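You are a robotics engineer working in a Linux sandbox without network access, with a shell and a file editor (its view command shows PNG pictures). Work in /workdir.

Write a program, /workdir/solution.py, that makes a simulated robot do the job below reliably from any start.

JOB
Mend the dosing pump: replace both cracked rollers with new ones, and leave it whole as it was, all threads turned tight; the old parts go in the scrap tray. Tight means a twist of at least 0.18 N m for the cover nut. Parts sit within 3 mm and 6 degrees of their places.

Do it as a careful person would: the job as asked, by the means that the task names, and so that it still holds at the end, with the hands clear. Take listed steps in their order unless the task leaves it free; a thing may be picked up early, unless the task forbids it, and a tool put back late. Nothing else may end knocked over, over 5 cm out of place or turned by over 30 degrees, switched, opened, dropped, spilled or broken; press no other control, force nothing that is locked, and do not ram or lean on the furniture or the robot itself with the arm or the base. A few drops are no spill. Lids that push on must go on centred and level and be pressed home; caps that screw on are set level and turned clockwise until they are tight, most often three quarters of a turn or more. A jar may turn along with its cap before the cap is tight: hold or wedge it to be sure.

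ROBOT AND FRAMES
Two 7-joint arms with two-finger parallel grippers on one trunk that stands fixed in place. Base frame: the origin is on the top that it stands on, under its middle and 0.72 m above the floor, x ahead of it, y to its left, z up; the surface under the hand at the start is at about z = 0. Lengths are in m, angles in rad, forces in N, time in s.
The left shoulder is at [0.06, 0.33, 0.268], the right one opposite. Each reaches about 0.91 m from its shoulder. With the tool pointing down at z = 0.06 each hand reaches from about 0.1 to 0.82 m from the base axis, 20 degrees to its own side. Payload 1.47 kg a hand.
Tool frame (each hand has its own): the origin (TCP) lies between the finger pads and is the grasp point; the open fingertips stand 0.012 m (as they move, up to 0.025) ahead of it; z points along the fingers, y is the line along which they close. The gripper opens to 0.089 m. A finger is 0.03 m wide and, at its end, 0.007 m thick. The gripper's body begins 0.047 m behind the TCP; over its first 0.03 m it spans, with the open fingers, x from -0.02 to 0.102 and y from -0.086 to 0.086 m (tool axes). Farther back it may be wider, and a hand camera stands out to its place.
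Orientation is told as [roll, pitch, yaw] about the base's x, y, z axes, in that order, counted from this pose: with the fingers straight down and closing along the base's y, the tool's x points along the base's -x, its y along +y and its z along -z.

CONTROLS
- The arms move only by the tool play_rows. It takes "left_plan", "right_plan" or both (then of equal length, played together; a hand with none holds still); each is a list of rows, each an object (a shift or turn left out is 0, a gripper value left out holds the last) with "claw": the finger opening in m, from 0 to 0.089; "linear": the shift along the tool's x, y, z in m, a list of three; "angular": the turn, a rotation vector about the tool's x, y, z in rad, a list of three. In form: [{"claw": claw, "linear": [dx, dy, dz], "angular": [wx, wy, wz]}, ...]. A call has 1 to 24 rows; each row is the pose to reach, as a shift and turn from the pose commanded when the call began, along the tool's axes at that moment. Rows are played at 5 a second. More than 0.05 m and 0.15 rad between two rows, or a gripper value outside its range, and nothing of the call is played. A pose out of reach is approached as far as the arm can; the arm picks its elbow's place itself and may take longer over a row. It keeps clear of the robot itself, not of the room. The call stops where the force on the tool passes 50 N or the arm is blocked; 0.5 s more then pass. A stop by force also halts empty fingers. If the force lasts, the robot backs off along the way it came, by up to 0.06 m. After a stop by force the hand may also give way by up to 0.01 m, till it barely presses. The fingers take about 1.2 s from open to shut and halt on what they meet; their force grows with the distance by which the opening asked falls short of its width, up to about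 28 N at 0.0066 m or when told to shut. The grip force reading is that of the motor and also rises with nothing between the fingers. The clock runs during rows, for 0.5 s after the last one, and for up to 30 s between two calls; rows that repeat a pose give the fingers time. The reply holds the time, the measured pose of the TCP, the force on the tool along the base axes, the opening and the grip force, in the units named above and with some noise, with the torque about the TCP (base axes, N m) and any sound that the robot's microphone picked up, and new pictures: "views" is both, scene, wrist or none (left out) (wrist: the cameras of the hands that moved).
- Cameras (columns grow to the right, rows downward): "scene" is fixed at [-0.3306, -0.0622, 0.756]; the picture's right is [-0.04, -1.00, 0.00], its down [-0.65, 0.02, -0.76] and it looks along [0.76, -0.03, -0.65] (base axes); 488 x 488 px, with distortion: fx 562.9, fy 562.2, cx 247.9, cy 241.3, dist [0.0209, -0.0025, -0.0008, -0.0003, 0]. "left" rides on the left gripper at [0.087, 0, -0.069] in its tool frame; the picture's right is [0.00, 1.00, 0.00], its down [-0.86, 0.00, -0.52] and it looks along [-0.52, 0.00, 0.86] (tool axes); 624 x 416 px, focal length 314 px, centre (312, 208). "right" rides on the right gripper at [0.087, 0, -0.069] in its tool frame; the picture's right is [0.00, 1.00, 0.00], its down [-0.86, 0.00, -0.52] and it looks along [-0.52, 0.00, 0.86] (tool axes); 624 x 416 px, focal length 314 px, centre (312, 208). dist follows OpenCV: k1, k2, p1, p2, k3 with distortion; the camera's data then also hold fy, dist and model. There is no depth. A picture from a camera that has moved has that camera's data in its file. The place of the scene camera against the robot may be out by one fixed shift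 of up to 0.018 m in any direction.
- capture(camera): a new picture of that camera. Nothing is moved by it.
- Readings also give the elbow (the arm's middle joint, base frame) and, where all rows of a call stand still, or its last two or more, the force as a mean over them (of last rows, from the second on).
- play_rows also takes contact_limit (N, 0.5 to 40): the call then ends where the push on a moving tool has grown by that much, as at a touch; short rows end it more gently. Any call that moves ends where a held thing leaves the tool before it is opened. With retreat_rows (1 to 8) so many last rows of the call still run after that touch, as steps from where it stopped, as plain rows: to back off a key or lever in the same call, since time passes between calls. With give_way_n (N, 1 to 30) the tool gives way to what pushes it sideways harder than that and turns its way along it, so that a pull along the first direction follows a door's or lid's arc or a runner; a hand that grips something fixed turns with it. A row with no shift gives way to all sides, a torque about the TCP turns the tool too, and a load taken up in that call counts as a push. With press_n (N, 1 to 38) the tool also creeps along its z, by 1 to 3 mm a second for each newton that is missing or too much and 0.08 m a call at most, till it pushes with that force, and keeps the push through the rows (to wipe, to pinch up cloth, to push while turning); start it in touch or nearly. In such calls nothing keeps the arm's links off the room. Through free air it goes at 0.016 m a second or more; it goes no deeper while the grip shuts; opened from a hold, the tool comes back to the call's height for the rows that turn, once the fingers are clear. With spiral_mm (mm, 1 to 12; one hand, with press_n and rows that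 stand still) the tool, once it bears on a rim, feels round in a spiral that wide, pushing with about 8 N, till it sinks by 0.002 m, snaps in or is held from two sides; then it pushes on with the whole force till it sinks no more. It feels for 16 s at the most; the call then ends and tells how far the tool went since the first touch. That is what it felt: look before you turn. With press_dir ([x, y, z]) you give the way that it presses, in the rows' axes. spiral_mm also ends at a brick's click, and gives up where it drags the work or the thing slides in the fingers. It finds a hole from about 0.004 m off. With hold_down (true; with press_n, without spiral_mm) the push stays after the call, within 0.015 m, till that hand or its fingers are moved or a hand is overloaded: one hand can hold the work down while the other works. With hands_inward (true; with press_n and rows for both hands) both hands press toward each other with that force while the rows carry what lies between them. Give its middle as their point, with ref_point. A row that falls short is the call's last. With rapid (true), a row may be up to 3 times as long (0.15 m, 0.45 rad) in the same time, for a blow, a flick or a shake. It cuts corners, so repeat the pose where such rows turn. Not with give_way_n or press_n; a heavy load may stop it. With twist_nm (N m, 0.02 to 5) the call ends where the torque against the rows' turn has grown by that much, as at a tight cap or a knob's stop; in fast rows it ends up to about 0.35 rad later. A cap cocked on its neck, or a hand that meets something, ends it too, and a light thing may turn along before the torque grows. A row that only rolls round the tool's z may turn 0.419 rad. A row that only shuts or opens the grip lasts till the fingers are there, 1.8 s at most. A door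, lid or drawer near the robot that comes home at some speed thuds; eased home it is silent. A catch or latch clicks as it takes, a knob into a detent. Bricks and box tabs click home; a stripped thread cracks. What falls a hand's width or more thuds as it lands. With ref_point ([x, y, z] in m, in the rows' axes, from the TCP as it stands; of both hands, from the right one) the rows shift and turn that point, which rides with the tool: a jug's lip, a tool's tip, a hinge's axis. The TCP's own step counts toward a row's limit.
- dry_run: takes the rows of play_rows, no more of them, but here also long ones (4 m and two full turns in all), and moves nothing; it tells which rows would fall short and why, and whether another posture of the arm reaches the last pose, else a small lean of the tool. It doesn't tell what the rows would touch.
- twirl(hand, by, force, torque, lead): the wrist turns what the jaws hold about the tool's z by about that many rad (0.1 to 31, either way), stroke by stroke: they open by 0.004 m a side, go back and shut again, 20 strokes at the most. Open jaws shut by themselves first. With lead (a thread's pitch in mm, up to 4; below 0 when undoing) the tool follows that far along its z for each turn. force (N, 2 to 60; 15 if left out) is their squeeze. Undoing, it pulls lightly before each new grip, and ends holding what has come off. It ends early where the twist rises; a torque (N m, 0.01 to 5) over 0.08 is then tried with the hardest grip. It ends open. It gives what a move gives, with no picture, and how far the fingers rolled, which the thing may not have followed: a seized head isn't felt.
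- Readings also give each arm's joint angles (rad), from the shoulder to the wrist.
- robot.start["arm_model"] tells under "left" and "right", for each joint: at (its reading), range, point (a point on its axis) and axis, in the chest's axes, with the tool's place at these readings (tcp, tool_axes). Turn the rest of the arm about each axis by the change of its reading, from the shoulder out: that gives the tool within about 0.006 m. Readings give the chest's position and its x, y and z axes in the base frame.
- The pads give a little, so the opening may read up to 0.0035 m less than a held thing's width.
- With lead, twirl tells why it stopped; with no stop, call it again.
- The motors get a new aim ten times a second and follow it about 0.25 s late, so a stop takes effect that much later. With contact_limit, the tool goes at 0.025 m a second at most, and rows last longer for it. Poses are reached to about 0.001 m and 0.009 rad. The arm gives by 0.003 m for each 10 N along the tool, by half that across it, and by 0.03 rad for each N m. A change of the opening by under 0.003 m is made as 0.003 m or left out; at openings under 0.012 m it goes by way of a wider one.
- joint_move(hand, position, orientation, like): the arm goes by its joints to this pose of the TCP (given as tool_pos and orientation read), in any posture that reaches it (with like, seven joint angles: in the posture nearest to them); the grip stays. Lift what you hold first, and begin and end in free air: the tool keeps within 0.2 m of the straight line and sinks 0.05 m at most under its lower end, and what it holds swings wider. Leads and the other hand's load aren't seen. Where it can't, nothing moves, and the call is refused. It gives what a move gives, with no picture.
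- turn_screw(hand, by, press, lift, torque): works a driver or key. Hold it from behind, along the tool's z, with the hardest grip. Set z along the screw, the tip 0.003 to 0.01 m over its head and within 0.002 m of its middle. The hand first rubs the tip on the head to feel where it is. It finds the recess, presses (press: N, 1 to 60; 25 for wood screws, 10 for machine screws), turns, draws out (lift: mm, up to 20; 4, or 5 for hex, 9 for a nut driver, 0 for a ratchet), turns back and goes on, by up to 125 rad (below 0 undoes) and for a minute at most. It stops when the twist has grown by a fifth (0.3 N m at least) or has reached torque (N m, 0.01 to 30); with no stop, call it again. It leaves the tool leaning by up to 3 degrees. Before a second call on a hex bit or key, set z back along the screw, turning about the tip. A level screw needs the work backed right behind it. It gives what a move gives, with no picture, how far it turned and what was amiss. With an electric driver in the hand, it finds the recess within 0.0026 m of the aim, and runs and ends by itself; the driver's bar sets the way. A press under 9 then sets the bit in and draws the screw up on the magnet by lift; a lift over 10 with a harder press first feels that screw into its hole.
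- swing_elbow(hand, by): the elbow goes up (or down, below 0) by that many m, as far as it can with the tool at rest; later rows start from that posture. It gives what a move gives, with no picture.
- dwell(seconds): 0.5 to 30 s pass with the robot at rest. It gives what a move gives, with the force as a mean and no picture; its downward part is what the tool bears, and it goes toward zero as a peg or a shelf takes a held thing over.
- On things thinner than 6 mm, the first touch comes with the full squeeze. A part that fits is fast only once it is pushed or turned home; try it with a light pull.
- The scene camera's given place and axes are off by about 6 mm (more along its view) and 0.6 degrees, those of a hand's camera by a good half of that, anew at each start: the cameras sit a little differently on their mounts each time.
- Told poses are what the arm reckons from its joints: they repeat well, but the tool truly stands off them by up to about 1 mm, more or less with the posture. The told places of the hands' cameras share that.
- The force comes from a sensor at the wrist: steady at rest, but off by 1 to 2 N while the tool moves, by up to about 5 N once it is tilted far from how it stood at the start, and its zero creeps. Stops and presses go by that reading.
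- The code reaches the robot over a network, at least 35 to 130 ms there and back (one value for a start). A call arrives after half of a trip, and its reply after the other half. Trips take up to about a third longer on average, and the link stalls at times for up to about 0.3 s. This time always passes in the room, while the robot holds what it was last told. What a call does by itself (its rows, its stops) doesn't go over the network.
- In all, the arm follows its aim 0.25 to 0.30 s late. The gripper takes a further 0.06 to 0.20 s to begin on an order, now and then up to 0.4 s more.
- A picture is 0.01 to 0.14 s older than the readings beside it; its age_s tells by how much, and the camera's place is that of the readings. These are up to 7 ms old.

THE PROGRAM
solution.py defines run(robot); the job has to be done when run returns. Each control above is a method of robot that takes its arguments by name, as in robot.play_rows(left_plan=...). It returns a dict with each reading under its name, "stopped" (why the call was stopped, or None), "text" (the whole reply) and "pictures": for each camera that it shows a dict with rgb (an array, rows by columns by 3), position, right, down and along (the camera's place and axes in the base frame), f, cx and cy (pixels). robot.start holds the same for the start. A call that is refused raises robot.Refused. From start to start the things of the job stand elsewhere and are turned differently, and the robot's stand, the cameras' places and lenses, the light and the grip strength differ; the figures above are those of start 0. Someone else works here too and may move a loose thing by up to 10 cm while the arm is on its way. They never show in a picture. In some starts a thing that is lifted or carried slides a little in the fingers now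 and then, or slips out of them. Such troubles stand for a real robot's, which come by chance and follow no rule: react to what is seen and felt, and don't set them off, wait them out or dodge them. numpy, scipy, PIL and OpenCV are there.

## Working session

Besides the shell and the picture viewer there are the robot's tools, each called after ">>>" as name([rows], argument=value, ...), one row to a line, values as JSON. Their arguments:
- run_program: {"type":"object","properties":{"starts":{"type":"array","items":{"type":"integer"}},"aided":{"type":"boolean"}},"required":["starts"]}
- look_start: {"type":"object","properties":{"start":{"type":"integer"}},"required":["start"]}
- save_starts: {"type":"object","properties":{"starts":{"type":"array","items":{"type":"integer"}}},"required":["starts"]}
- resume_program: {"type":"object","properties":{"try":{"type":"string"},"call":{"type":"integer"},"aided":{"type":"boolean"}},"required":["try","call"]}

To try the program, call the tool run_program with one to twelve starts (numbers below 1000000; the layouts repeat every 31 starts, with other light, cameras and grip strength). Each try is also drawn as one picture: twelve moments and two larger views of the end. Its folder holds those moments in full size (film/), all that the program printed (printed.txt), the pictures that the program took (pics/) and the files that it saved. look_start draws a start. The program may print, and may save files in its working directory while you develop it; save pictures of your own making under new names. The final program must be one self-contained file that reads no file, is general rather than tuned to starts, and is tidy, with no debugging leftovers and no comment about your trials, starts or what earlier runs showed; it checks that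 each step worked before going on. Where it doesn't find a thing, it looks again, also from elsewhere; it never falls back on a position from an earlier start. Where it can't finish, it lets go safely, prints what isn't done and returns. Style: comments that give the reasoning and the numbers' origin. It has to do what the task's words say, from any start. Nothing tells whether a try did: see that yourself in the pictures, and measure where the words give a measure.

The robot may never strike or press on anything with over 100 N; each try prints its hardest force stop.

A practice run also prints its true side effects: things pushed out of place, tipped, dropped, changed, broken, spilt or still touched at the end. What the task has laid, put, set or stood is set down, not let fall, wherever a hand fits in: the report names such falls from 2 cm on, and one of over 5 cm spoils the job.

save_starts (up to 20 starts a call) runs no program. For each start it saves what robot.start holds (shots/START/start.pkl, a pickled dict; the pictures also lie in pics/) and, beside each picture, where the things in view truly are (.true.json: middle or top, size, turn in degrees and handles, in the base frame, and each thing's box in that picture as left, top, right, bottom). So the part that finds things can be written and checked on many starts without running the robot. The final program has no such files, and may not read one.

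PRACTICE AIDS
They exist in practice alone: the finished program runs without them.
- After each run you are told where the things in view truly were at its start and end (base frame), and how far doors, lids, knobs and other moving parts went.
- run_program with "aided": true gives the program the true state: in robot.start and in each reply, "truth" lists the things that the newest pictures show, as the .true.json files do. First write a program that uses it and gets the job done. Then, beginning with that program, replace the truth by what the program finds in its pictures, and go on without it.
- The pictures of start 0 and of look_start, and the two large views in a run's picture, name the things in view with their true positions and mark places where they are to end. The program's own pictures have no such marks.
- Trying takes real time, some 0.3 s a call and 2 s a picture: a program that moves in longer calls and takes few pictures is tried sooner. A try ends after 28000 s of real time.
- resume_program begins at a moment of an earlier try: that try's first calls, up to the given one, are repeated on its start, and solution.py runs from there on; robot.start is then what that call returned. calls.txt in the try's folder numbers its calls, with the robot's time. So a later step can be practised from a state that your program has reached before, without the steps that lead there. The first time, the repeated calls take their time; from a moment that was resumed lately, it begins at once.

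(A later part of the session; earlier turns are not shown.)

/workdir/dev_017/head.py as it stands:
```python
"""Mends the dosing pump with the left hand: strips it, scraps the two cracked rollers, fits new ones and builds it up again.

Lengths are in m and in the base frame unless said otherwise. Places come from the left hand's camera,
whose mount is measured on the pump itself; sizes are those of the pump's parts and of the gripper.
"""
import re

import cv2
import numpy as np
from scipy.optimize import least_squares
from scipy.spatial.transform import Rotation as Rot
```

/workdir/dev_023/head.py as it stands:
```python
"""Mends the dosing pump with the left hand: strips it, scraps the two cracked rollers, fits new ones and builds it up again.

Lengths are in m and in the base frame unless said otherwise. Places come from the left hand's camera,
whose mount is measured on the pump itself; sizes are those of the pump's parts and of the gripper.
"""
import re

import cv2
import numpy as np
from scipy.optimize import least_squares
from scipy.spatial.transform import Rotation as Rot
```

View /workdir/v/b.png

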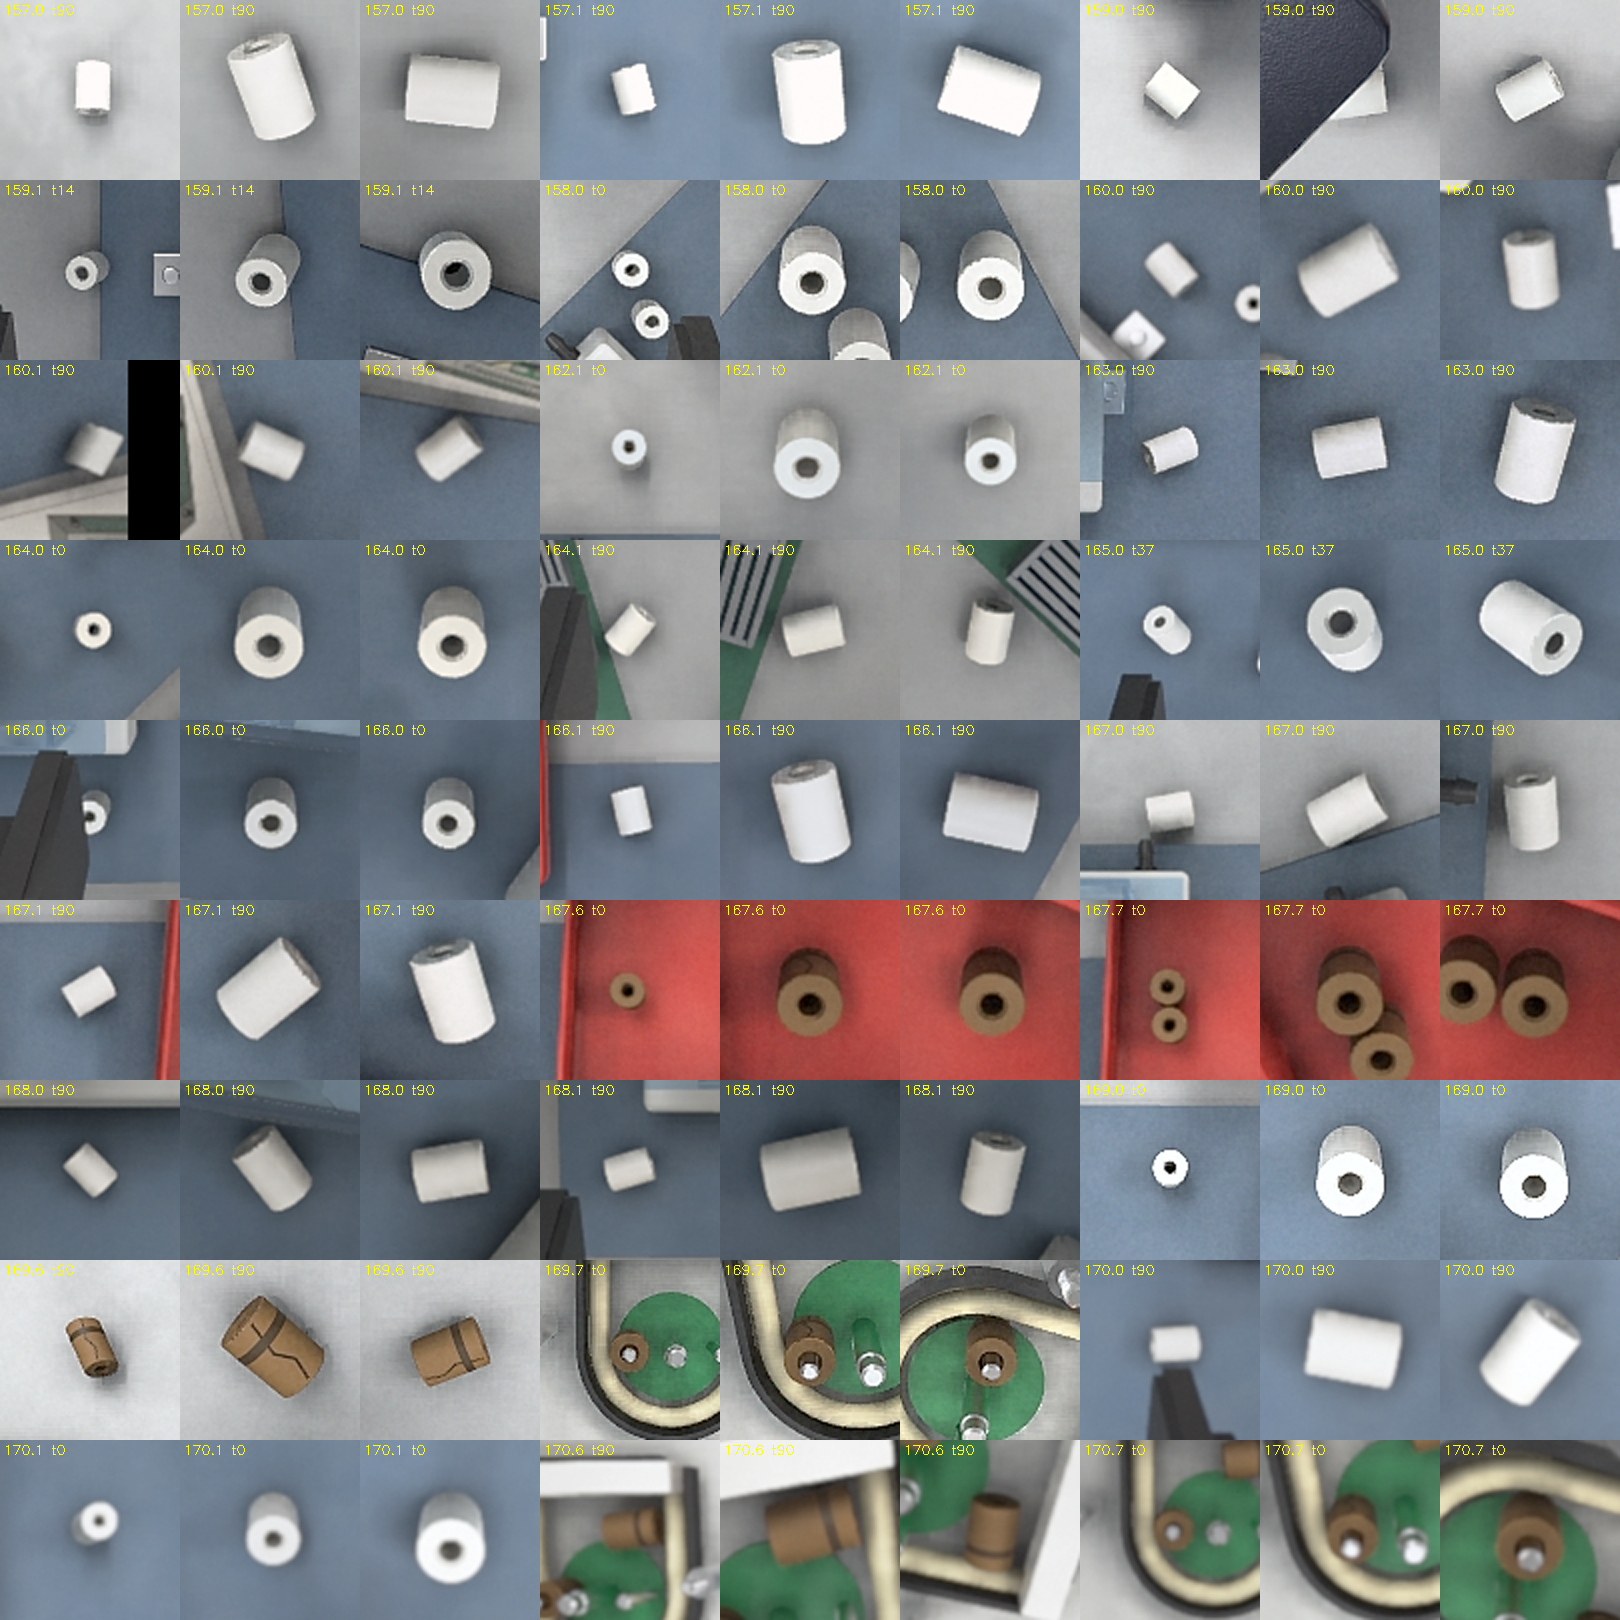

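View /workdir/v/a.png

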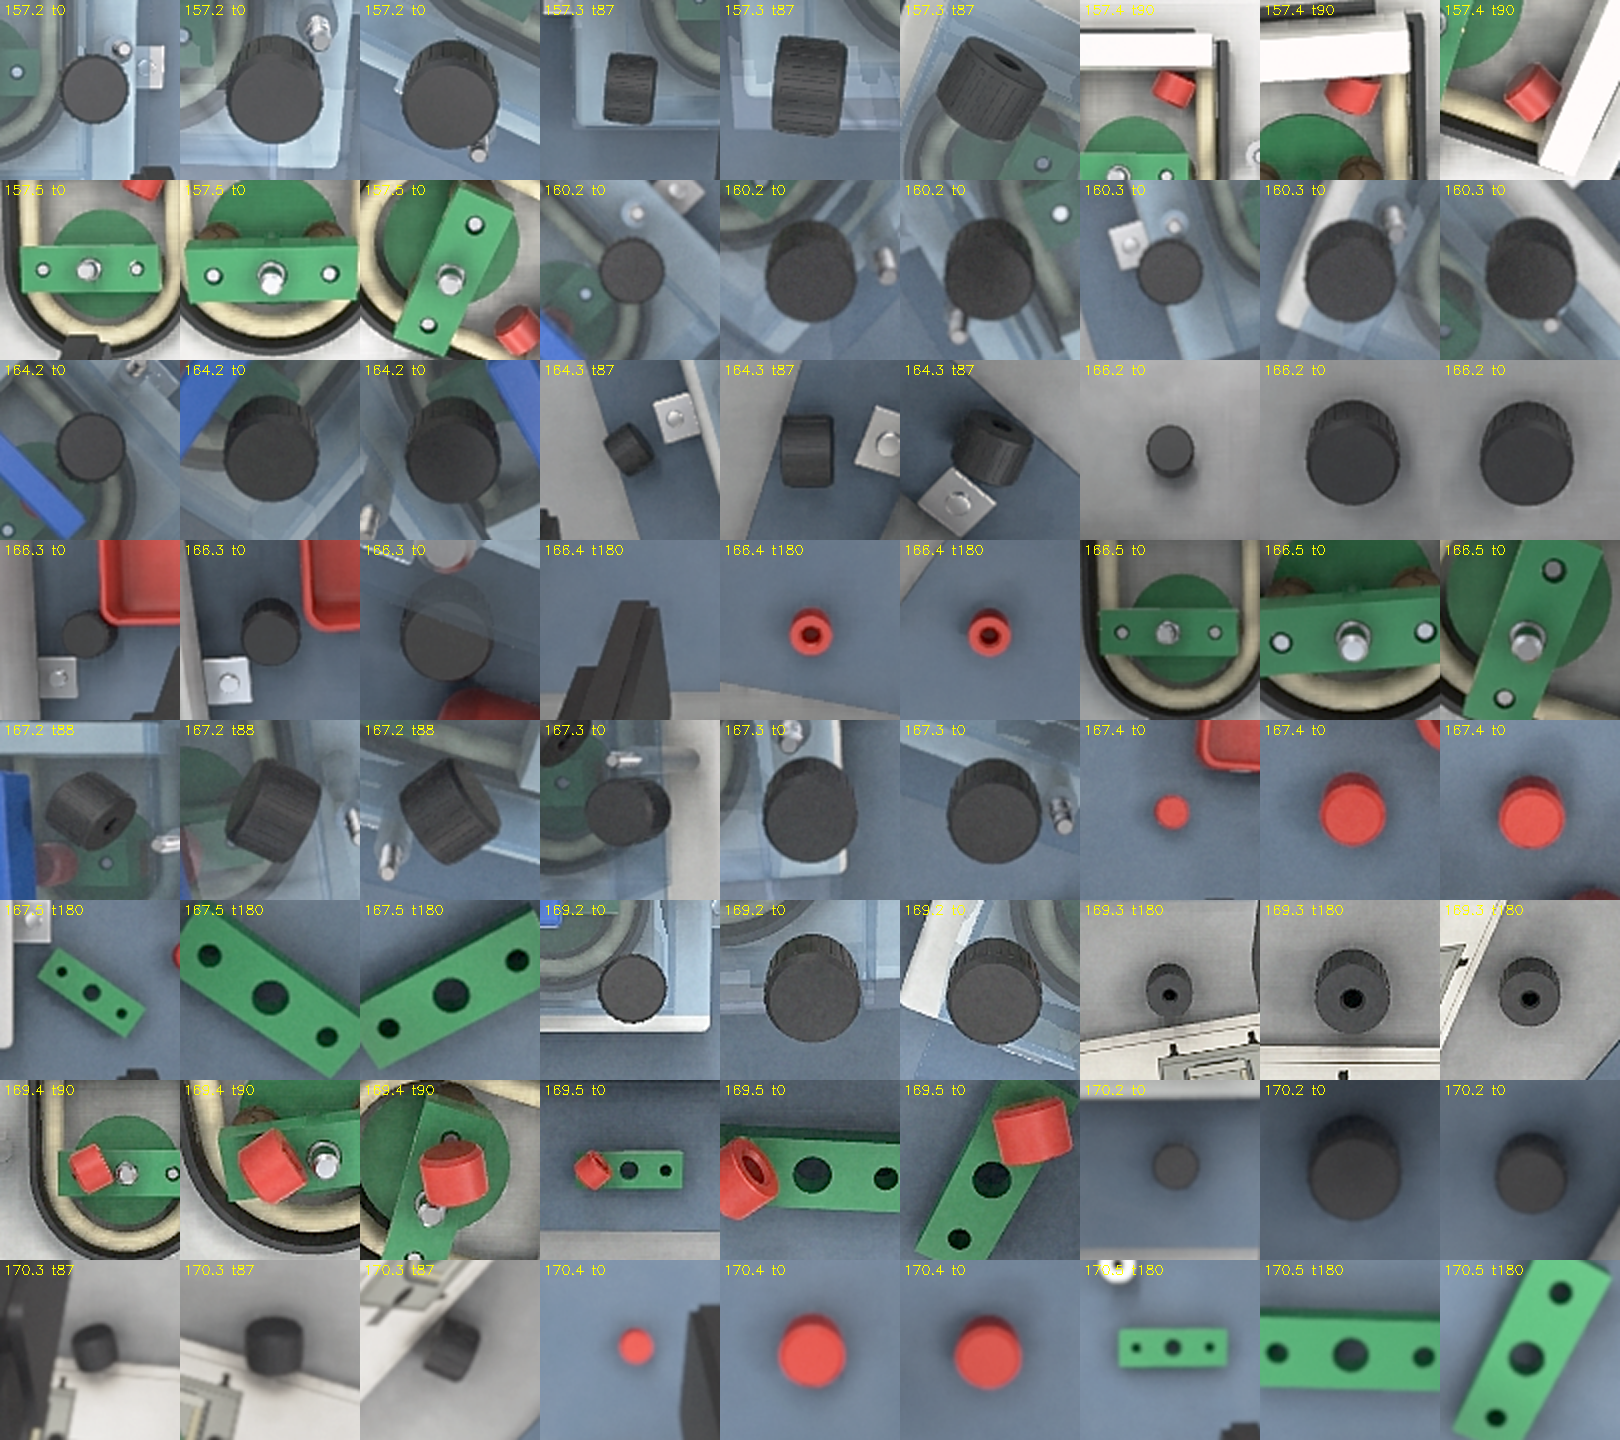

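```bash
cd /workdir && cat build.sh && wc -l dev/*.py && cat dev/head.py dev/motion.py
```

```text
#!/bin/bash
# build.sh [clean] [extra.py]
cd /workdir
if [ "$1" = clean ]; then cat dev/{head,motion,vision,parts,bench,flow}.py > solution.py
else cat dev/{head,motion,vision,parts,bench,flow}.py $1 dev/debug.py > solution.py; fi
python3 -c "exec(open('solution.py').read())" && wc -l solution.py
   177 dev/bench.py
    38 dev/data.py
   123 dev/debug.py
    16 dev/e1.py
    27 dev/e2.py
    46 dev/e3.py
    31 dev/e4.py
    19 dev/e5.py
    21 dev/e6.py
    13 dev/e7.py
   775 dev/flow.py
    25 dev/guard.py
    13 dev/head.py
    58 dev/lib0.py
     1 dev/lim.py
   248 dev/motion.py
   118 dev/parts.py
   189 dev/vision.py
  1938 total
"""Mends the dosing pump: strips it, scraps the two cracked rollers, fits new ones and builds it up again.

One hand does the work and the other keeps out of its way. Places come from the working hand's camera,
whose mount is measured on the pump itself; sizes are those of the pump's parts and of the gripper.
Lengths are in m and in the base frame unless said otherwise.
"""
import re
from typing import NamedTuple

import cv2
import numpy as np
from scipy.optimize import least_squares
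from scipy.spatial.transform import Rotation as Rot


# ---------------------------------------------------------------- the arms

WRIST_END = 2.8  # the last joint goes to 3.05 rad either way


class Failure(Exception):
    """A step that did not work and that its caller may try again or give up."""


class NoWay(Failure):
    """The arm cannot get to any of the poses asked."""


def wrap(a):
    return (a + np.pi) % (2 * np.pi) - np.pi


def unit(angle):
    return np.array([np.cos(angle), np.sin(angle)])


def at(xy, z):
    return np.array([xy[0], xy[1], z], float)


UPRIGHT = np.diag([-1.0, 1.0, -1.0])  # the tool's axes at zero roll, pitch and yaw


class Pose(NamedTuple):
    """A place of the TCP with an orientation as the robot tells it."""

    place: np.ndarray
    yaw: float
    pitch: float = 0.0
    roll: float = 0.0

    @property
    def axes(self):
        """The tool's axes, as columns."""
        return Rot.from_euler("xyz", [self.roll, self.pitch, self.yaw]).as_matrix() @ UPRIGHT

    def moved_to(self, place):
        return self._replace(place=place)

    def at_height(self, z):
        return self.moved_to(at(self.place, z))

    def backed(self, distance):
        return self.moved_to(self.place - distance * self.axes[:, 2])


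class Arm:
    """One arm, moved by absolute poses."""

    def __init__(self, robot, side):
        self.robot, self.side = robot, side
        self.sign = 1 if side == "left" else -1
        self.shoulder = np.array(robot.start["arm_model"][side]["point"][0][:2], float)
        self.reply = robot.start
        self.gains, self.mount = None, np.zeros(6)  # of its camera: white balance and the error of its told pose
        self.heard = ""
        self.forget_aim()

    def read(self, name):
        return np.array(self.reply[self.side + "_" + name], float)

    @property
    def pose(self):
        return Pose(self.read("tool_pos"), *self.read("orientation")[::-1])

    @property
    def aimed(self):
        """The commanded pose, from which rows count."""
        return Pose(self.aim, *Rot.from_matrix(self.aim_axes @ UPRIGHT).as_euler("xyz")[::-1])

    @property
    def width(self):
        return float(self.read("grip_width"))

    @property
    def joints(self):
        return self.read("joint angles")

    @property
    def wrist(self):
        """The last joint's angle, mirrored for the right arm; it grows with the yaw."""
        return self.sign * float(self.joints[6])

    def forget_aim(self):
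        """No reply tells the commanded pose; after a stop it is the measured one."""
        self.aim, self.aim_axes, self.samples = self.pose.place, self.pose.axes, 1

    def bearing(self, p):
        return np.arctan2(p[1] - self.shoulder[1], p[0] - self.shoulder[0])

    def wrist_for(self, pose):
        """The last joint's angle (mirrored for the right arm) in this pose, with the elbow up."""
        return wrap(pose.yaw - self.bearing(pose.place) - np.pi)

    def with_wrist(self, place, wrist):
        """The upright pose at a place that has the last joint at this angle."""
        return Pose(place, wrap(self.bearing(place) + np.pi + wrist))

    def within_reach(self, pose):
        """The pose, drawn toward the shoulder if the arm would have to be stretched for it.

        By the arm's model, upper arm and forearm span 0.65 m from a height of 0.268 m,
        and the wrist lies 0.25 m behind the TCP and 0.076 m to the shoulder's side of it.
        """
        wrist = pose.backed(0.25).place
        most = 0.076 + np.sqrt(max(0.635 ** 2 - (wrist[2] - 0.268) ** 2, 0))
        excess = max(np.linalg.norm(wrist[:2] - self.shoulder) - most, 0)
        return pose.moved_to(pose.place - at(unit(self.bearing(pose.place)) * excess, 0))

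    def mend_posture(self):
        """Over many moves the elbow drifts sideways and down; up, it is clear of the room and the wrist keeps its range."""
        try:
            if self.joints[3] < 0.45:  # the elbow is stretched at 0.4 rad, and beyond that it bends the wrong way
                self.repose(self.aim - at(0.08 * unit(self.bearing(self.aim)), 0))
            elif abs(self.joints[2]) > 0.7:
                self.reply = self.robot.swing_elbow(hand=self.side, by=0.15)
                self.forget_aim()
        except self.robot.Refused:
            pass  # the posture stays, and each move is tried dry before it is made

    def repose(self, place, flipped=False):
        """Goes to a place by the joints, elbow up and wrist in mid-range.

        With the first and third joints half round (flipped), the hand is the same but the shoulder bulges the other way.
        """
        bearing = float(self.bearing(place))
        like = [min(bearing + np.pi, 3.0), 0.3, -3.0] if flipped else [bearing, 0.0, 0.0]
        self.reply = self.robot.joint_move(hand=self.side, position=place.tolist(), like=like + [1.7, 0.0, 1.7, 0.0],
                                           orientation=[0.0, 0.0, wrap(bearing + np.pi)])
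        self.forget_aim()

    def rows_to(self, poses, claw=None):
        """Rows for these poses; turns of more than half a round stay continuous."""
        rows, before = [], np.zeros(3)
        for pose in poses:
            turn = Rot.from_matrix(self.aim_axes.T @ pose.axes).as_rotvec()
            size = np.linalg.norm(turn)
            if size > 1e-6:
                turn = min((turn * (1 + k * 2 * np.pi / size) for k in (0, -1, 1)),
                           key=lambda t: np.linalg.norm(t - before))
            before = turn
            rows.append({"linear": (self.aim_axes.T @ (pose.place - self.aim)).tolist(), "angular": turn.tolist()})
            if claw is not None:
                rows[-1]["claw"] = float(np.clip(claw, 0, 0.089))
        return rows

    def path(self, stops, step, turn_step):
        """Poses along straight lines through the stops. The hand turns the way round that the last joint allows."""
        here, angles = self.aim, np.array(self.aimed[1:])
        wrist = self.wrist + wrap(self.wrist_for(self.aimed) - self.wrist)
        poses = []
        for stop in stops:
            change = self.wrist_for(stop) - wrist
            if abs(wrap(change)) < 0.3:  # near the joint's end a small turn must not become a whole round
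                change = wrap(change)
            yaw = angles[0] + change + wrap(self.bearing(stop.place) - self.bearing(here))
            shift, turn = stop.place - here, np.array([yaw, stop.pitch, stop.roll]) - angles
            count = int(max(1, np.ceil(np.linalg.norm(shift) / step), np.ceil(np.linalg.norm(turn) / turn_step)))
            poses += [Pose(here + shift * k / count, *(angles + turn * k / count)) for k in range(1, count + 1)]
            here, angles, wrist = stop.place, angles + turn, wrist + change
        return poses

    def short_rows(self, rows):
        """The numbers (from 1) of the rows that the arm could not follow; nothing moves."""
        try:
            text = self.robot.dry_run(**{self.side + "_plan": rows})["text"]
        except self.robot.Refused:
            return [1]
        listed = re.search(r"fall short: rows? ([^(]*)", text)
        return [int(n) for n in re.findall(r"\d+", listed.group(1))] if listed else []

    def trial(self, stops):
        """Whether the arm could follow these stops from where it is, and whether it would get to the last."""
        for step in (0.05, 0.1, 0.2, 0.5):  # as finely as the 24 rows of a call allow
            poses = self.path(stops, step, 5 * step)
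            if len(poses) <= 24:
                break
        short = self.short_rows(self.rows_to(poses))
        return not short, len(poses) not in short

    def send(self, rows, **options):
        self.reply = self.robot.play_rows(**{self.side + "_plan": rows}, **options)
        self.heard += " ".join(re.findall(r"heard:.*", self.reply["text"]))
        return self.reply["stopped"]

    def play(self, poses, claw=None, **options):
        """One call. Returns why it stopped, or None."""
        self.send(self.rows_to(poses, claw), **options)
        short = "out of reach" in self.reply["text"]
        if self.reply["stopped"] or short or "press_n" in options:
            self.forget_aim()
        else:
            # Each pose is missed by a new 0.4 mm or so: the mean miss is the error of our own aim.
            self.aim, self.aim_axes = poses[-1].place, poses[-1].axes
            self.samples = min(self.samples + 1, 5)
            self.aim = self.aim + (self.pose.place - self.aim) / self.samples
            miss = Rot.from_matrix(self.pose.axes @ self.aim_axes.T).as_rotvec()
            self.aim_axes = Rot.from_rotvec(miss / self.samples).as_matrix() @ self.aim_axes
        if short:
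            raise NoWay("the %s arm cannot get to %s" % (self.side, np.round(poses[-1].place, 3)))
        return self.reply["stopped"]

    def follow(self, stops, claw=None, step=0.035, **options):
        poses = self.path(stops, step, 0.14)
        for k in range(0, len(poses), 24):
            stopped = self.play(poses[k:k + 24], claw, **options)
            if stopped:
                return stopped
        return None

    def grip(self, width):
        """Sets the opening with the hand at rest."""
        self.send([{"claw": float(np.clip(width, 0, 0.089))}])
        return self.width

    def press(self, force, rows, **options):
        """Pushes along the fingers with that force for so many rows."""
        self.send([{}] * rows, press_n=force, **options)
        self.forget_aim()

    @staticmethod
    def roll_rows(angle, lead, step):
        angles = np.linspace(0, angle, max(1, int(np.ceil(abs(angle) / step))) + 1)[1:].tolist()
        return [{"angular": [0, 0, a], "linear": [0, 0, lead * a / (2 * np.pi)]} for a in angles]

    def roll(self, angle, lead=0.0, **options):
        """Turns clockwise about the fingers' axis and follows a thread of that lead. Returns the angle made."""
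        rows, wrist = self.roll_rows(angle, lead, 0.41), self.wrist
        if self.send(rows, **options) or "out of reach" in self.reply["text"]:
            self.forget_aim()
            return wrist - self.wrist
        self.aim = self.aim + self.aim_axes @ rows[-1]["linear"]
        self.aim_axes = self.aim_axes @ Rot.from_rotvec(rows[-1]["angular"]).as_matrix()
        return angle

    def free_roll(self, way):
        """How far the hand could roll from here, clockwise for way 1, before the wrist ends or the robot is in the way."""
        angle = way * max(WRIST_END + way * self.wrist, 0.01)
        rows = self.roll_rows(angle, 0.0, 0.25)
        short = self.short_rows(rows)
        return angle * max(min(short) - 2, 0) / len(rows) if short else angle
```

```bash
cd /workdir && cat dev/vision.py dev/parts.py
```

```text
# ---------------------------------------------------------------- pictures

def turned(yaw):
    c, s = np.cos(yaw), np.sin(yaw)
    return np.array([[c, -s, 0], [s, c, 0], [0, 0, 1.0]])


def circle(radius, z, n=36):
    a = np.arange(n) * 2 * np.pi / n
    return np.column_stack([radius * np.cos(a), radius * np.sin(a), np.full(n, z)])


def cylinder(radius, height, bevel=0.001):
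    """Rim points of an upright cylinder whose top centre is the origin."""
    return np.vstack([circle(radius - bevel, 0), circle(radius, -bevel), circle(radius, -height)])


def block(half_x, half_y, height, bevel=0.001):
    """Corner points of a block whose top centre is the origin."""
    signs = [(1, 1), (1, -1), (-1, -1), (-1, 1)]
    layers = [(bevel, bevel, 0.0)] + [(a, b, z) for z in (-bevel, -height) for a, b in ((bevel, 0), (0, bevel))]
    return np.array([[sx * (half_x - a), sy * (half_y - b), z] for a, b, z in layers for sx, sy in signs])


def skin(sections, count=6, rounding=0.0):
    """Rings of points, 7 mm apart, round a body whose cross-sections are (z, x from, x to, y from, y to)."""
    sections = np.array(sorted(sections), float)
    levels = np.union1d(np.arange(sections[0, 0], sections[-1, 0], 0.007).round(4), sections[:, 0])
    x0, x1, y0, y1 = (np.interp(levels, sections[:, 0], sections[:, k])[:, None] for k in range(1, 5))
    ring = np.array([(a, b) for a in np.linspace(-1, 1, count) for b in np.linspace(-1, 1, count) if 1 in (abs(a), abs(b))])
    a, b = (ring * (1 - rounding + rounding / np.linalg.norm(ring, axis=1, keepdims=True)) + 1).T / 2
    return np.dstack([x0 + a * (x1 - x0), y0 + b * (y1 - y0), levels[:, None] + 0 * a])


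def disc(radius):
    return cv2.getStructuringElement(cv2.MORPH_ELLIPSE, (2 * radius + 1,) * 2)


def blurred(image, sigma):
    return cv2.GaussianBlur(image, (0, 0), sigma)


# Edges are sought in differences of channels: blur moves no edge in these.
TINTS = {"dark": (-1 / 3, -1 / 3, -1 / 3), "white": (1 / 3, 1 / 3, 1 / 3), "red": (1, -0.5, -0.5),
         "green": (-0.25, 1, -0.25), "blue": (-0.5, -0.5, 1), "brown": (0, 1, -1)}


def white_balance(picture):
    """Channel gains that take the cast out: what is bright here (bench, card, robot) is grey or white."""
    rgb = np.asarray(picture["rgb"], np.float32)[::4, ::4, :3].reshape(-1, 3)
    rgb = rgb[rgb.max(1) < 250] + 1
    bright = rgb[rgb.min(1) > np.percentile(rgb.min(1), 55)]
    return (1 / np.median(bright / bright.mean(1, keepdims=True), axis=0)).astype(np.float32)


class View:
    """A picture of the hand's camera. `mount` (shift and turn, camera axes) corrects the told camera pose."""

    def __init__(self, picture, gains, mount, fingers=()):
        self.rgb = np.asarray(picture["rgb"], np.float32)[..., :3] * gains
        self.told_place = np.array(picture["position"], float)
        self.told_axes = Rot.from_matrix(np.column_stack([picture[k] for k in ("right", "down", "along")])).as_matrix()
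        self.focal = float(picture["f"])
        self.centre = np.array([picture["cx"], picture["cy"]], float)
        self.set_mount(mount)
        self.open = ~self.covered(fingers, 4)

    def set_mount(self, mount):
        self.place = self.told_place + self.told_axes @ mount[:3]
        self.axes = self.told_axes @ Rot.from_rotvec(mount[3:]).as_matrix()

    def project(self, points):
        local = (np.asarray(points, float) - self.place) @ self.axes
        return local[..., :2] / np.maximum(local[..., 2:], 0.01) * self.focal + self.centre

    def on_plane(self, pixel, z):
        """Where the rays through these pixels meet the level plane at height z."""
        flat = (np.asarray(pixel, float) - self.centre) / self.focal
        ray = np.concatenate([flat, np.ones_like(flat[..., :1])], -1) @ self.axes.T
        return self.place + ray * (z - self.place[2]) / np.minimum(ray[..., 2:], -1e-3)

    def inside(self, pixel, border=2):
        rows, columns = self.rgb.shape[:2]
        return ((pixel >= border) & (pixel <= np.array([columns, rows]) - 1 - border)).all(-1)

    def covered(self, bodies, margin):
        """The mask of the pixels that these convex bodies (arrays of points) cover."""
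        mask = np.zeros(self.rgb.shape[:2], np.uint8)
        for points in bodies:
            hull = cv2.convexHull(self.project(points).round().astype(np.int32))
            cv2.fillConvexPoly(mask, hull, 1)
            cv2.polylines(mask, [hull], True, 1, 2 * margin + 1)
        return mask > 0

    def sample(self, image, pixel):
        """The image's values at pixels given as an array of (rows, columns, 2); 0 outside of it."""
        return cv2.remap(image.astype(np.float32), np.clip(pixel, -1e4, 1e4).astype(np.float32), None, cv2.INTER_LINEAR)

    def at_points(self, image, points):
        return self.sample(image, self.project(np.reshape(points, (1, -1, 3))))[0]

    def tint(self, name):
        """How much of a colour each pixel has or, for "not green" and the like, lacks."""
        return self.rgb @ np.array(TINTS[name.split()[-1]], np.float32) * (-1 if name.startswith("not ") else 1)

    def mask(self, colour):
        """The pixels of a colour, by ratios of channels, so that the exposure does not matter.

        Blue to green is 2 on the handle and 1.2 on the mat; red to green is 3.4 on cap and tray
        and 1.6 on an old roller; a nut has half the blue of the mat or bench round it.
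        """
        r, g, b = np.moveaxis(blurred(self.rgb, 0.8) + 3, -1, 0)
        if colour in ("dark", "black"):
            filled = np.clip(np.where(self.open, b, np.median(b[self.open])), 0, 255).astype(np.uint8)
            small = cv2.resize(filled, None, fx=0.125, fy=0.125, interpolation=cv2.INTER_AREA)
            around = cv2.resize(cv2.medianBlur(small, 21), b.shape[::-1])
            grey = np.maximum(np.abs(b - r), np.abs(g - r)) < 0.15 * b + 6
            return grey & (b < (0.8 if colour == "dark" else 0.5) * around)
        return {"blue": (b > 1.6 * g) & (b > 2.2 * r),
                "red": (r > 2 * g) & (r > 2 * b),
                "green": (g > 1.5 * r) & (g > 1.25 * b),
                "brown": (r > 1.25 * g) & (r < 2.4 * g) & (g > 1.2 * b),
                "mat": (b > 1.22 * r) & (b < 2.2 * r) & (b > 1.08 * g) & (g > r),
                "white": (b < 1.2 * r) & (r < 1.2 * b) & (g < 1.15 * r) & (r < 1.15 * g)}[colour]

    def bare_bench(self):
        """The pixels that look like bare mat or top, and those of them that surely are: they border on the mat.

        Shadows change by under 3 % a pixel, edges by more. A white card is half again as bright as the top.
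        """
        light = blurred(self.tint("white"), 1.3) + 10
        smooth = self.open & (cv2.dilate(np.hypot(*np.gradient(np.log(light))), disc(1)) < 0.03)
        mat = cv2.morphologyEx((self.mask("mat") & smooth).astype(np.uint8), cv2.MORPH_OPEN, disc(3)) > 0
        grey = self.mask("white") & smooth & (light < 255)
        border = grey & (cv2.dilate(mat.astype(np.uint8), disc(14)) > 0)
        if not border.any():
            return mat | grey, mat
        grey &= light < 1.25 * np.median(light[border])
        labels = cv2.connectedComponents(grey.astype(np.uint8), connectivity=4)[1]
        touch = np.bincount(labels[border & grey], minlength=labels.max() + 1)
        return mat | grey, mat | (grey & (touch[labels] > 30))

    def blobs(self, mask, least):
        """Pixel lists (column, row) of the mask's connected patches, largest first."""
        _, labels, stats, _ = cv2.connectedComponentsWithStats((mask & self.open).astype(np.uint8))
        order = [k for k in 1 + np.argsort(-stats[1:, 4]) if stats[k, 4] >= least]
        return [np.argwhere(labels == k)[:, ::-1].astype(float) for k in order[:25]]


OUTLINE_POINTS = 80


def outline_edges(view, shape, place, axes, tint, reach):
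    """Looks for the edge of a convex shape up to `reach` pixels from where it should be.

    Returns the outline's points (in the shape's frame), the pixels found for them, the outward
    normals, and how many of the outline's points were in sight.
    """
    pixel = view.project(place + shape @ axes.T)
    hull = cv2.convexHull(pixel.astype(np.float32), returnPoints=False)[:, 0]
    corners = pixel[hull]
    sides = np.roll(corners, -1, 0) - corners
    lengths = np.linalg.norm(sides, axis=1) + 1e-9
    ends = np.cumsum(lengths)
    along = (np.arange(OUTLINE_POINTS) + 0.5) * ends[-1] / OUTLINE_POINTS
    side = np.searchsorted(ends, along)
    share = ((along - ends[side] + lengths[side]) / lengths[side])[:, None]
    points = shape[hull[side]] * (1 - share) + shape[np.roll(hull, -1)[side]] * share
    normals = sides[side][:, ::-1] * [1, -1] / lengths[side, None]
    start = view.project(place + points @ axes.T)
    normals *= np.sign(((start - corners.mean(0)) * normals).sum(1))[:, None]
    steps = np.arange(-reach - 1.5, reach + 1.51, 0.5)
    profile = view.sample(blurred(view.tint(tint), 0.7), start[:, None] + steps[None, :, None] * normals[:, None])
    fall = profile[:, :-4] - profile[:, 4:]
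    steps = steps[2:-2]
    # Of two edges on a line the nearer one wins unless the other is far stronger.
    best = np.clip(np.argmax(fall * np.exp(-0.5 * (steps / reach) ** 2), axis=1), 1, len(steps) - 2)
    a, b, c = (fall[np.arange(len(best)), best + k] for k in (-1, 0, 1))
    offset = steps[best] + 0.5 * np.clip(0.5 * (a - c) / np.minimum(a - 2 * b + c, -1e-3), -1, 1)
    in_sight = view.inside(start, reach + 2) & (view.sample(view.open, start[None])[0] > 0.5)
    good = in_sight & (b > max(4.0, 0.2 * np.percentile(b, 70)))
    return points[good], (start + offset[:, None] * normals)[good], normals[good], in_sight.sum()


def edge_misses(view, edges, place, axes):
    points, pixel, normals, _ = edges
    return ((view.project(place + points @ axes.T) - pixel) * normals).sum(1)


# ---------------------------------------------------------------- the parts and how they are found

TIP = 0.025  # how far the nearly shut fingertips stand ahead of the TCP
MAT = 0.003  # the mat's thickness


class Kind:
    """A kind of thing. Its place is the centre of its top, its heading that of its length.

    half: half length and width of what is seen and gripped (one number: a radius); height: of that;
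    hold: the TCP's height over the top in a grip; base: half length, half width and height of a
    body under it; holes: their places along its length, and radii. The sizes are those of this pump model, in m.
    """

    def __init__(self, colour, half, height, hold=0.0, base=None, holes=()):
        self.colour, self.height, self.hold, self.base = colour, height, hold, base
        self.round = np.isscalar(half)
        self.half = np.broadcast_to(half, 2).astype(float)
        self.width = 2 * self.half[1]
        self.tall = height + (base[2] if base else 0)
        self.radius = half if self.round else float(np.hypot(*(base or half)[:2]))
        self.shape = cylinder(half, height) if self.round else block(*half, height)
        # Its outside, which must not hit anything on the way.
        x, y = (base or self.half)[:2]
        self.skin = skin([(-self.tall, -x, x, -y, y), (-height if base else 0, -x, x, -y, y)], 9, self.round).reshape(-1, 3)
        self.outlines = [(self.shape, colour)]
        if holes:  # a white side has the grey of the bench, a green one lies in shadow; top and holes always stand out
            self.outlines = [(circle(half, 0) if self.round else block(*half, 0, 0), colour)]
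            self.outlines += [(circle(radius, 0) + [along, 0, 0], "not " + colour) for along, radius in holes]


# Each hold leaves the fingertips 1 to 3 mm over what lies under the part or, for a roller, beside it.
NUT = Kind("dark", 0.013, 0.018, hold=0.010)
COVER = Kind("blue", (0.0275, 0.006), 0.016, hold=0.012, base=(0.063, 0.074, 0.058))
CAP = Kind("red", 0.009, 0.013, hold=0.014)
BAR = Kind("green", (0.030, 0.010), 0.010, hold=0.0165, holes=[(-0.0205, 0.0031), (0, 0.0046), (0.0205, 0.0031)])
OLD_ROLLER = Kind("brown", 0.009, 0.024, hold=0.0125)
NEW_ROLLER = Kind("white", 0.009, 0.024, hold=0.0125, holes=[(0, 0.0038)])
TRAY = Kind("red", (0.075, 0.060), 0.030)


class Sighting:
    """Where a thing was seen; share is the part of its outline that lay on an edge of the picture."""

    def __init__(self, top, yaw, share):
        self.top, self.yaw, self.share = top, yaw, share


def settle(view, kind, top, yaw, reaches=(7, 4, 3)):
    """Slides and turns the model at its height until its outlines lie on the picture's edges."""
    start = x = np.array([top[0], top[1], yaw] + [0.0] * len(kind.outlines))
    # Weak pulls fix what the edges leave free. Each outline may be a little fat or thin all round.
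    pulls = np.array([30, 30, 1e3 if kind.round else 1] + [2] * len(kind.outlines))
    for reach in reaches:
        edges = [outline_edges(view, shape, at(x, top[2]), turned(x[2]), tint, reach) for shape, tint in kind.outlines]

        def misses(x):
            return np.concatenate([edge_misses(view, found, at(x, top[2]), turned(x[2])) + fat
                                   for found, fat in zip(edges, x[3:])])

        x = least_squares(lambda x: np.concatenate([misses(x), (x - start) * pulls]), x, loss="soft_l1",
                          f_scale=reach / 6, x_scale=[1e-3, 1e-3, 1e-2] + [1] * len(edges)).x
    in_sight = sum(max(found[3], 0.5 * OUTLINE_POINTS) for found in edges)
    return Sighting(at(x, top[2]), x[2], (np.abs(misses(x)) < 1.0).sum() / in_sight)


def floor_under(view, kind, place):
    """The height of what a thing stands on, by the colour round its foot: the blue mat or the bench."""
    ring = at(place, 0) + circle(kind.radius + 0.008, 0)
    mat, grey = (view.at_points(view.mask(colour), ring).sum() for colour in ("mat", "white"))
    return MAT if mat > 0.5 * grey else 0.0


def ring_places(view):
    """Where a white ring of a roller's size, with a dark bore and darker round it, lies at a roller's height."""
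    top = NEW_ROLLER.tall + MAT / 2
    steps = np.arange(-0.33, 0.33, 0.001)
    middle = view.on_plane(view.centre - [0, 60], top)
    grid = np.dstack(np.meshgrid(middle[0] + steps, middle[1] + steps, [top]))
    pixel = view.project(grid)
    light = np.log(blurred(view.sample(view.tint("white"), pixel), 0.8) + 10)
    around = lambda radius: np.sort([np.roll(light, tuple(np.round(p[:2]).astype(int)), (0, 1)) for p in circle(radius, 0, 12)], axis=0)
    ring, outside = around(6.3), around(13)
    score = np.minimum(0.5 * (ring[1] - blurred(light, 1.0)), ring[4] - outside[8])
    score[view.sample(view.open & view.mask("white"), pixel) < 0.5] = 0
    peaks = (score > 0.04) & (score == cv2.dilate(score, np.ones((15, 15), np.uint8))) & view.inside(pixel, 6)
    return grid[peaks][np.argsort(-score[peaks])][:8]


def sightings(view, kind, floor=None):
    """All things of a kind that stand on the bench in this picture; floor is the height under them, if it is known."""
    guesses = []
    if kind is NEW_ROLLER:
        guesses = [(place, 0.0) for place in ring_places(view)]
    else:
        top = kind.tall + MAT / 2
        # On the mat a nut's top may shine; on the brighter bench its shadow is dark as well.
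        colours = ("dark", "black") if kind is NUT else (kind.colour,)
        for pixels in (blob for colour in colours for blob in view.blobs(view.mask(colour), 25)):
            flat = view.on_plane(pixels, top - kind.height / 2)[:, :2]
            box = cv2.boxPoints(cv2.minAreaRect((flat * 1000).astype(np.float32))) / 1000
            length = max(box[1] - box[0], box[2] - box[1], key=np.linalg.norm)
            place, yaw = at(box.mean(0), top), np.arctan2(length[1], length[0])
            area = cv2.contourArea(cv2.convexHull(view.project(place + kind.shape @ turned(yaw).T).astype(np.float32)))
            if 0.5 * area < len(pixels) < 1.5 * area:
                guesses.append((place, yaw))
    found = []
    for place, yaw in guesses:
        # A pixel covers more ground from afar; the search must not jump to the next edge of a small thing.
        pixels_across = kind.width * view.focal / np.linalg.norm(place - view.place)
        reaches = np.clip(pixels_across * np.array([0.12, 0.07, 0.04]), 2, 10)
        top = view.on_plane(view.project(place), kind.tall + (floor_under(view, kind, place) if floor is None else floor))
        seen = settle(view, kind, top, yaw, reaches)
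        if seen.share > (0.8 if kind is NEW_ROLLER else 0.55):  # bolts and print make 0.75 of a roller's outline
            found.append(seen)
    return found
```

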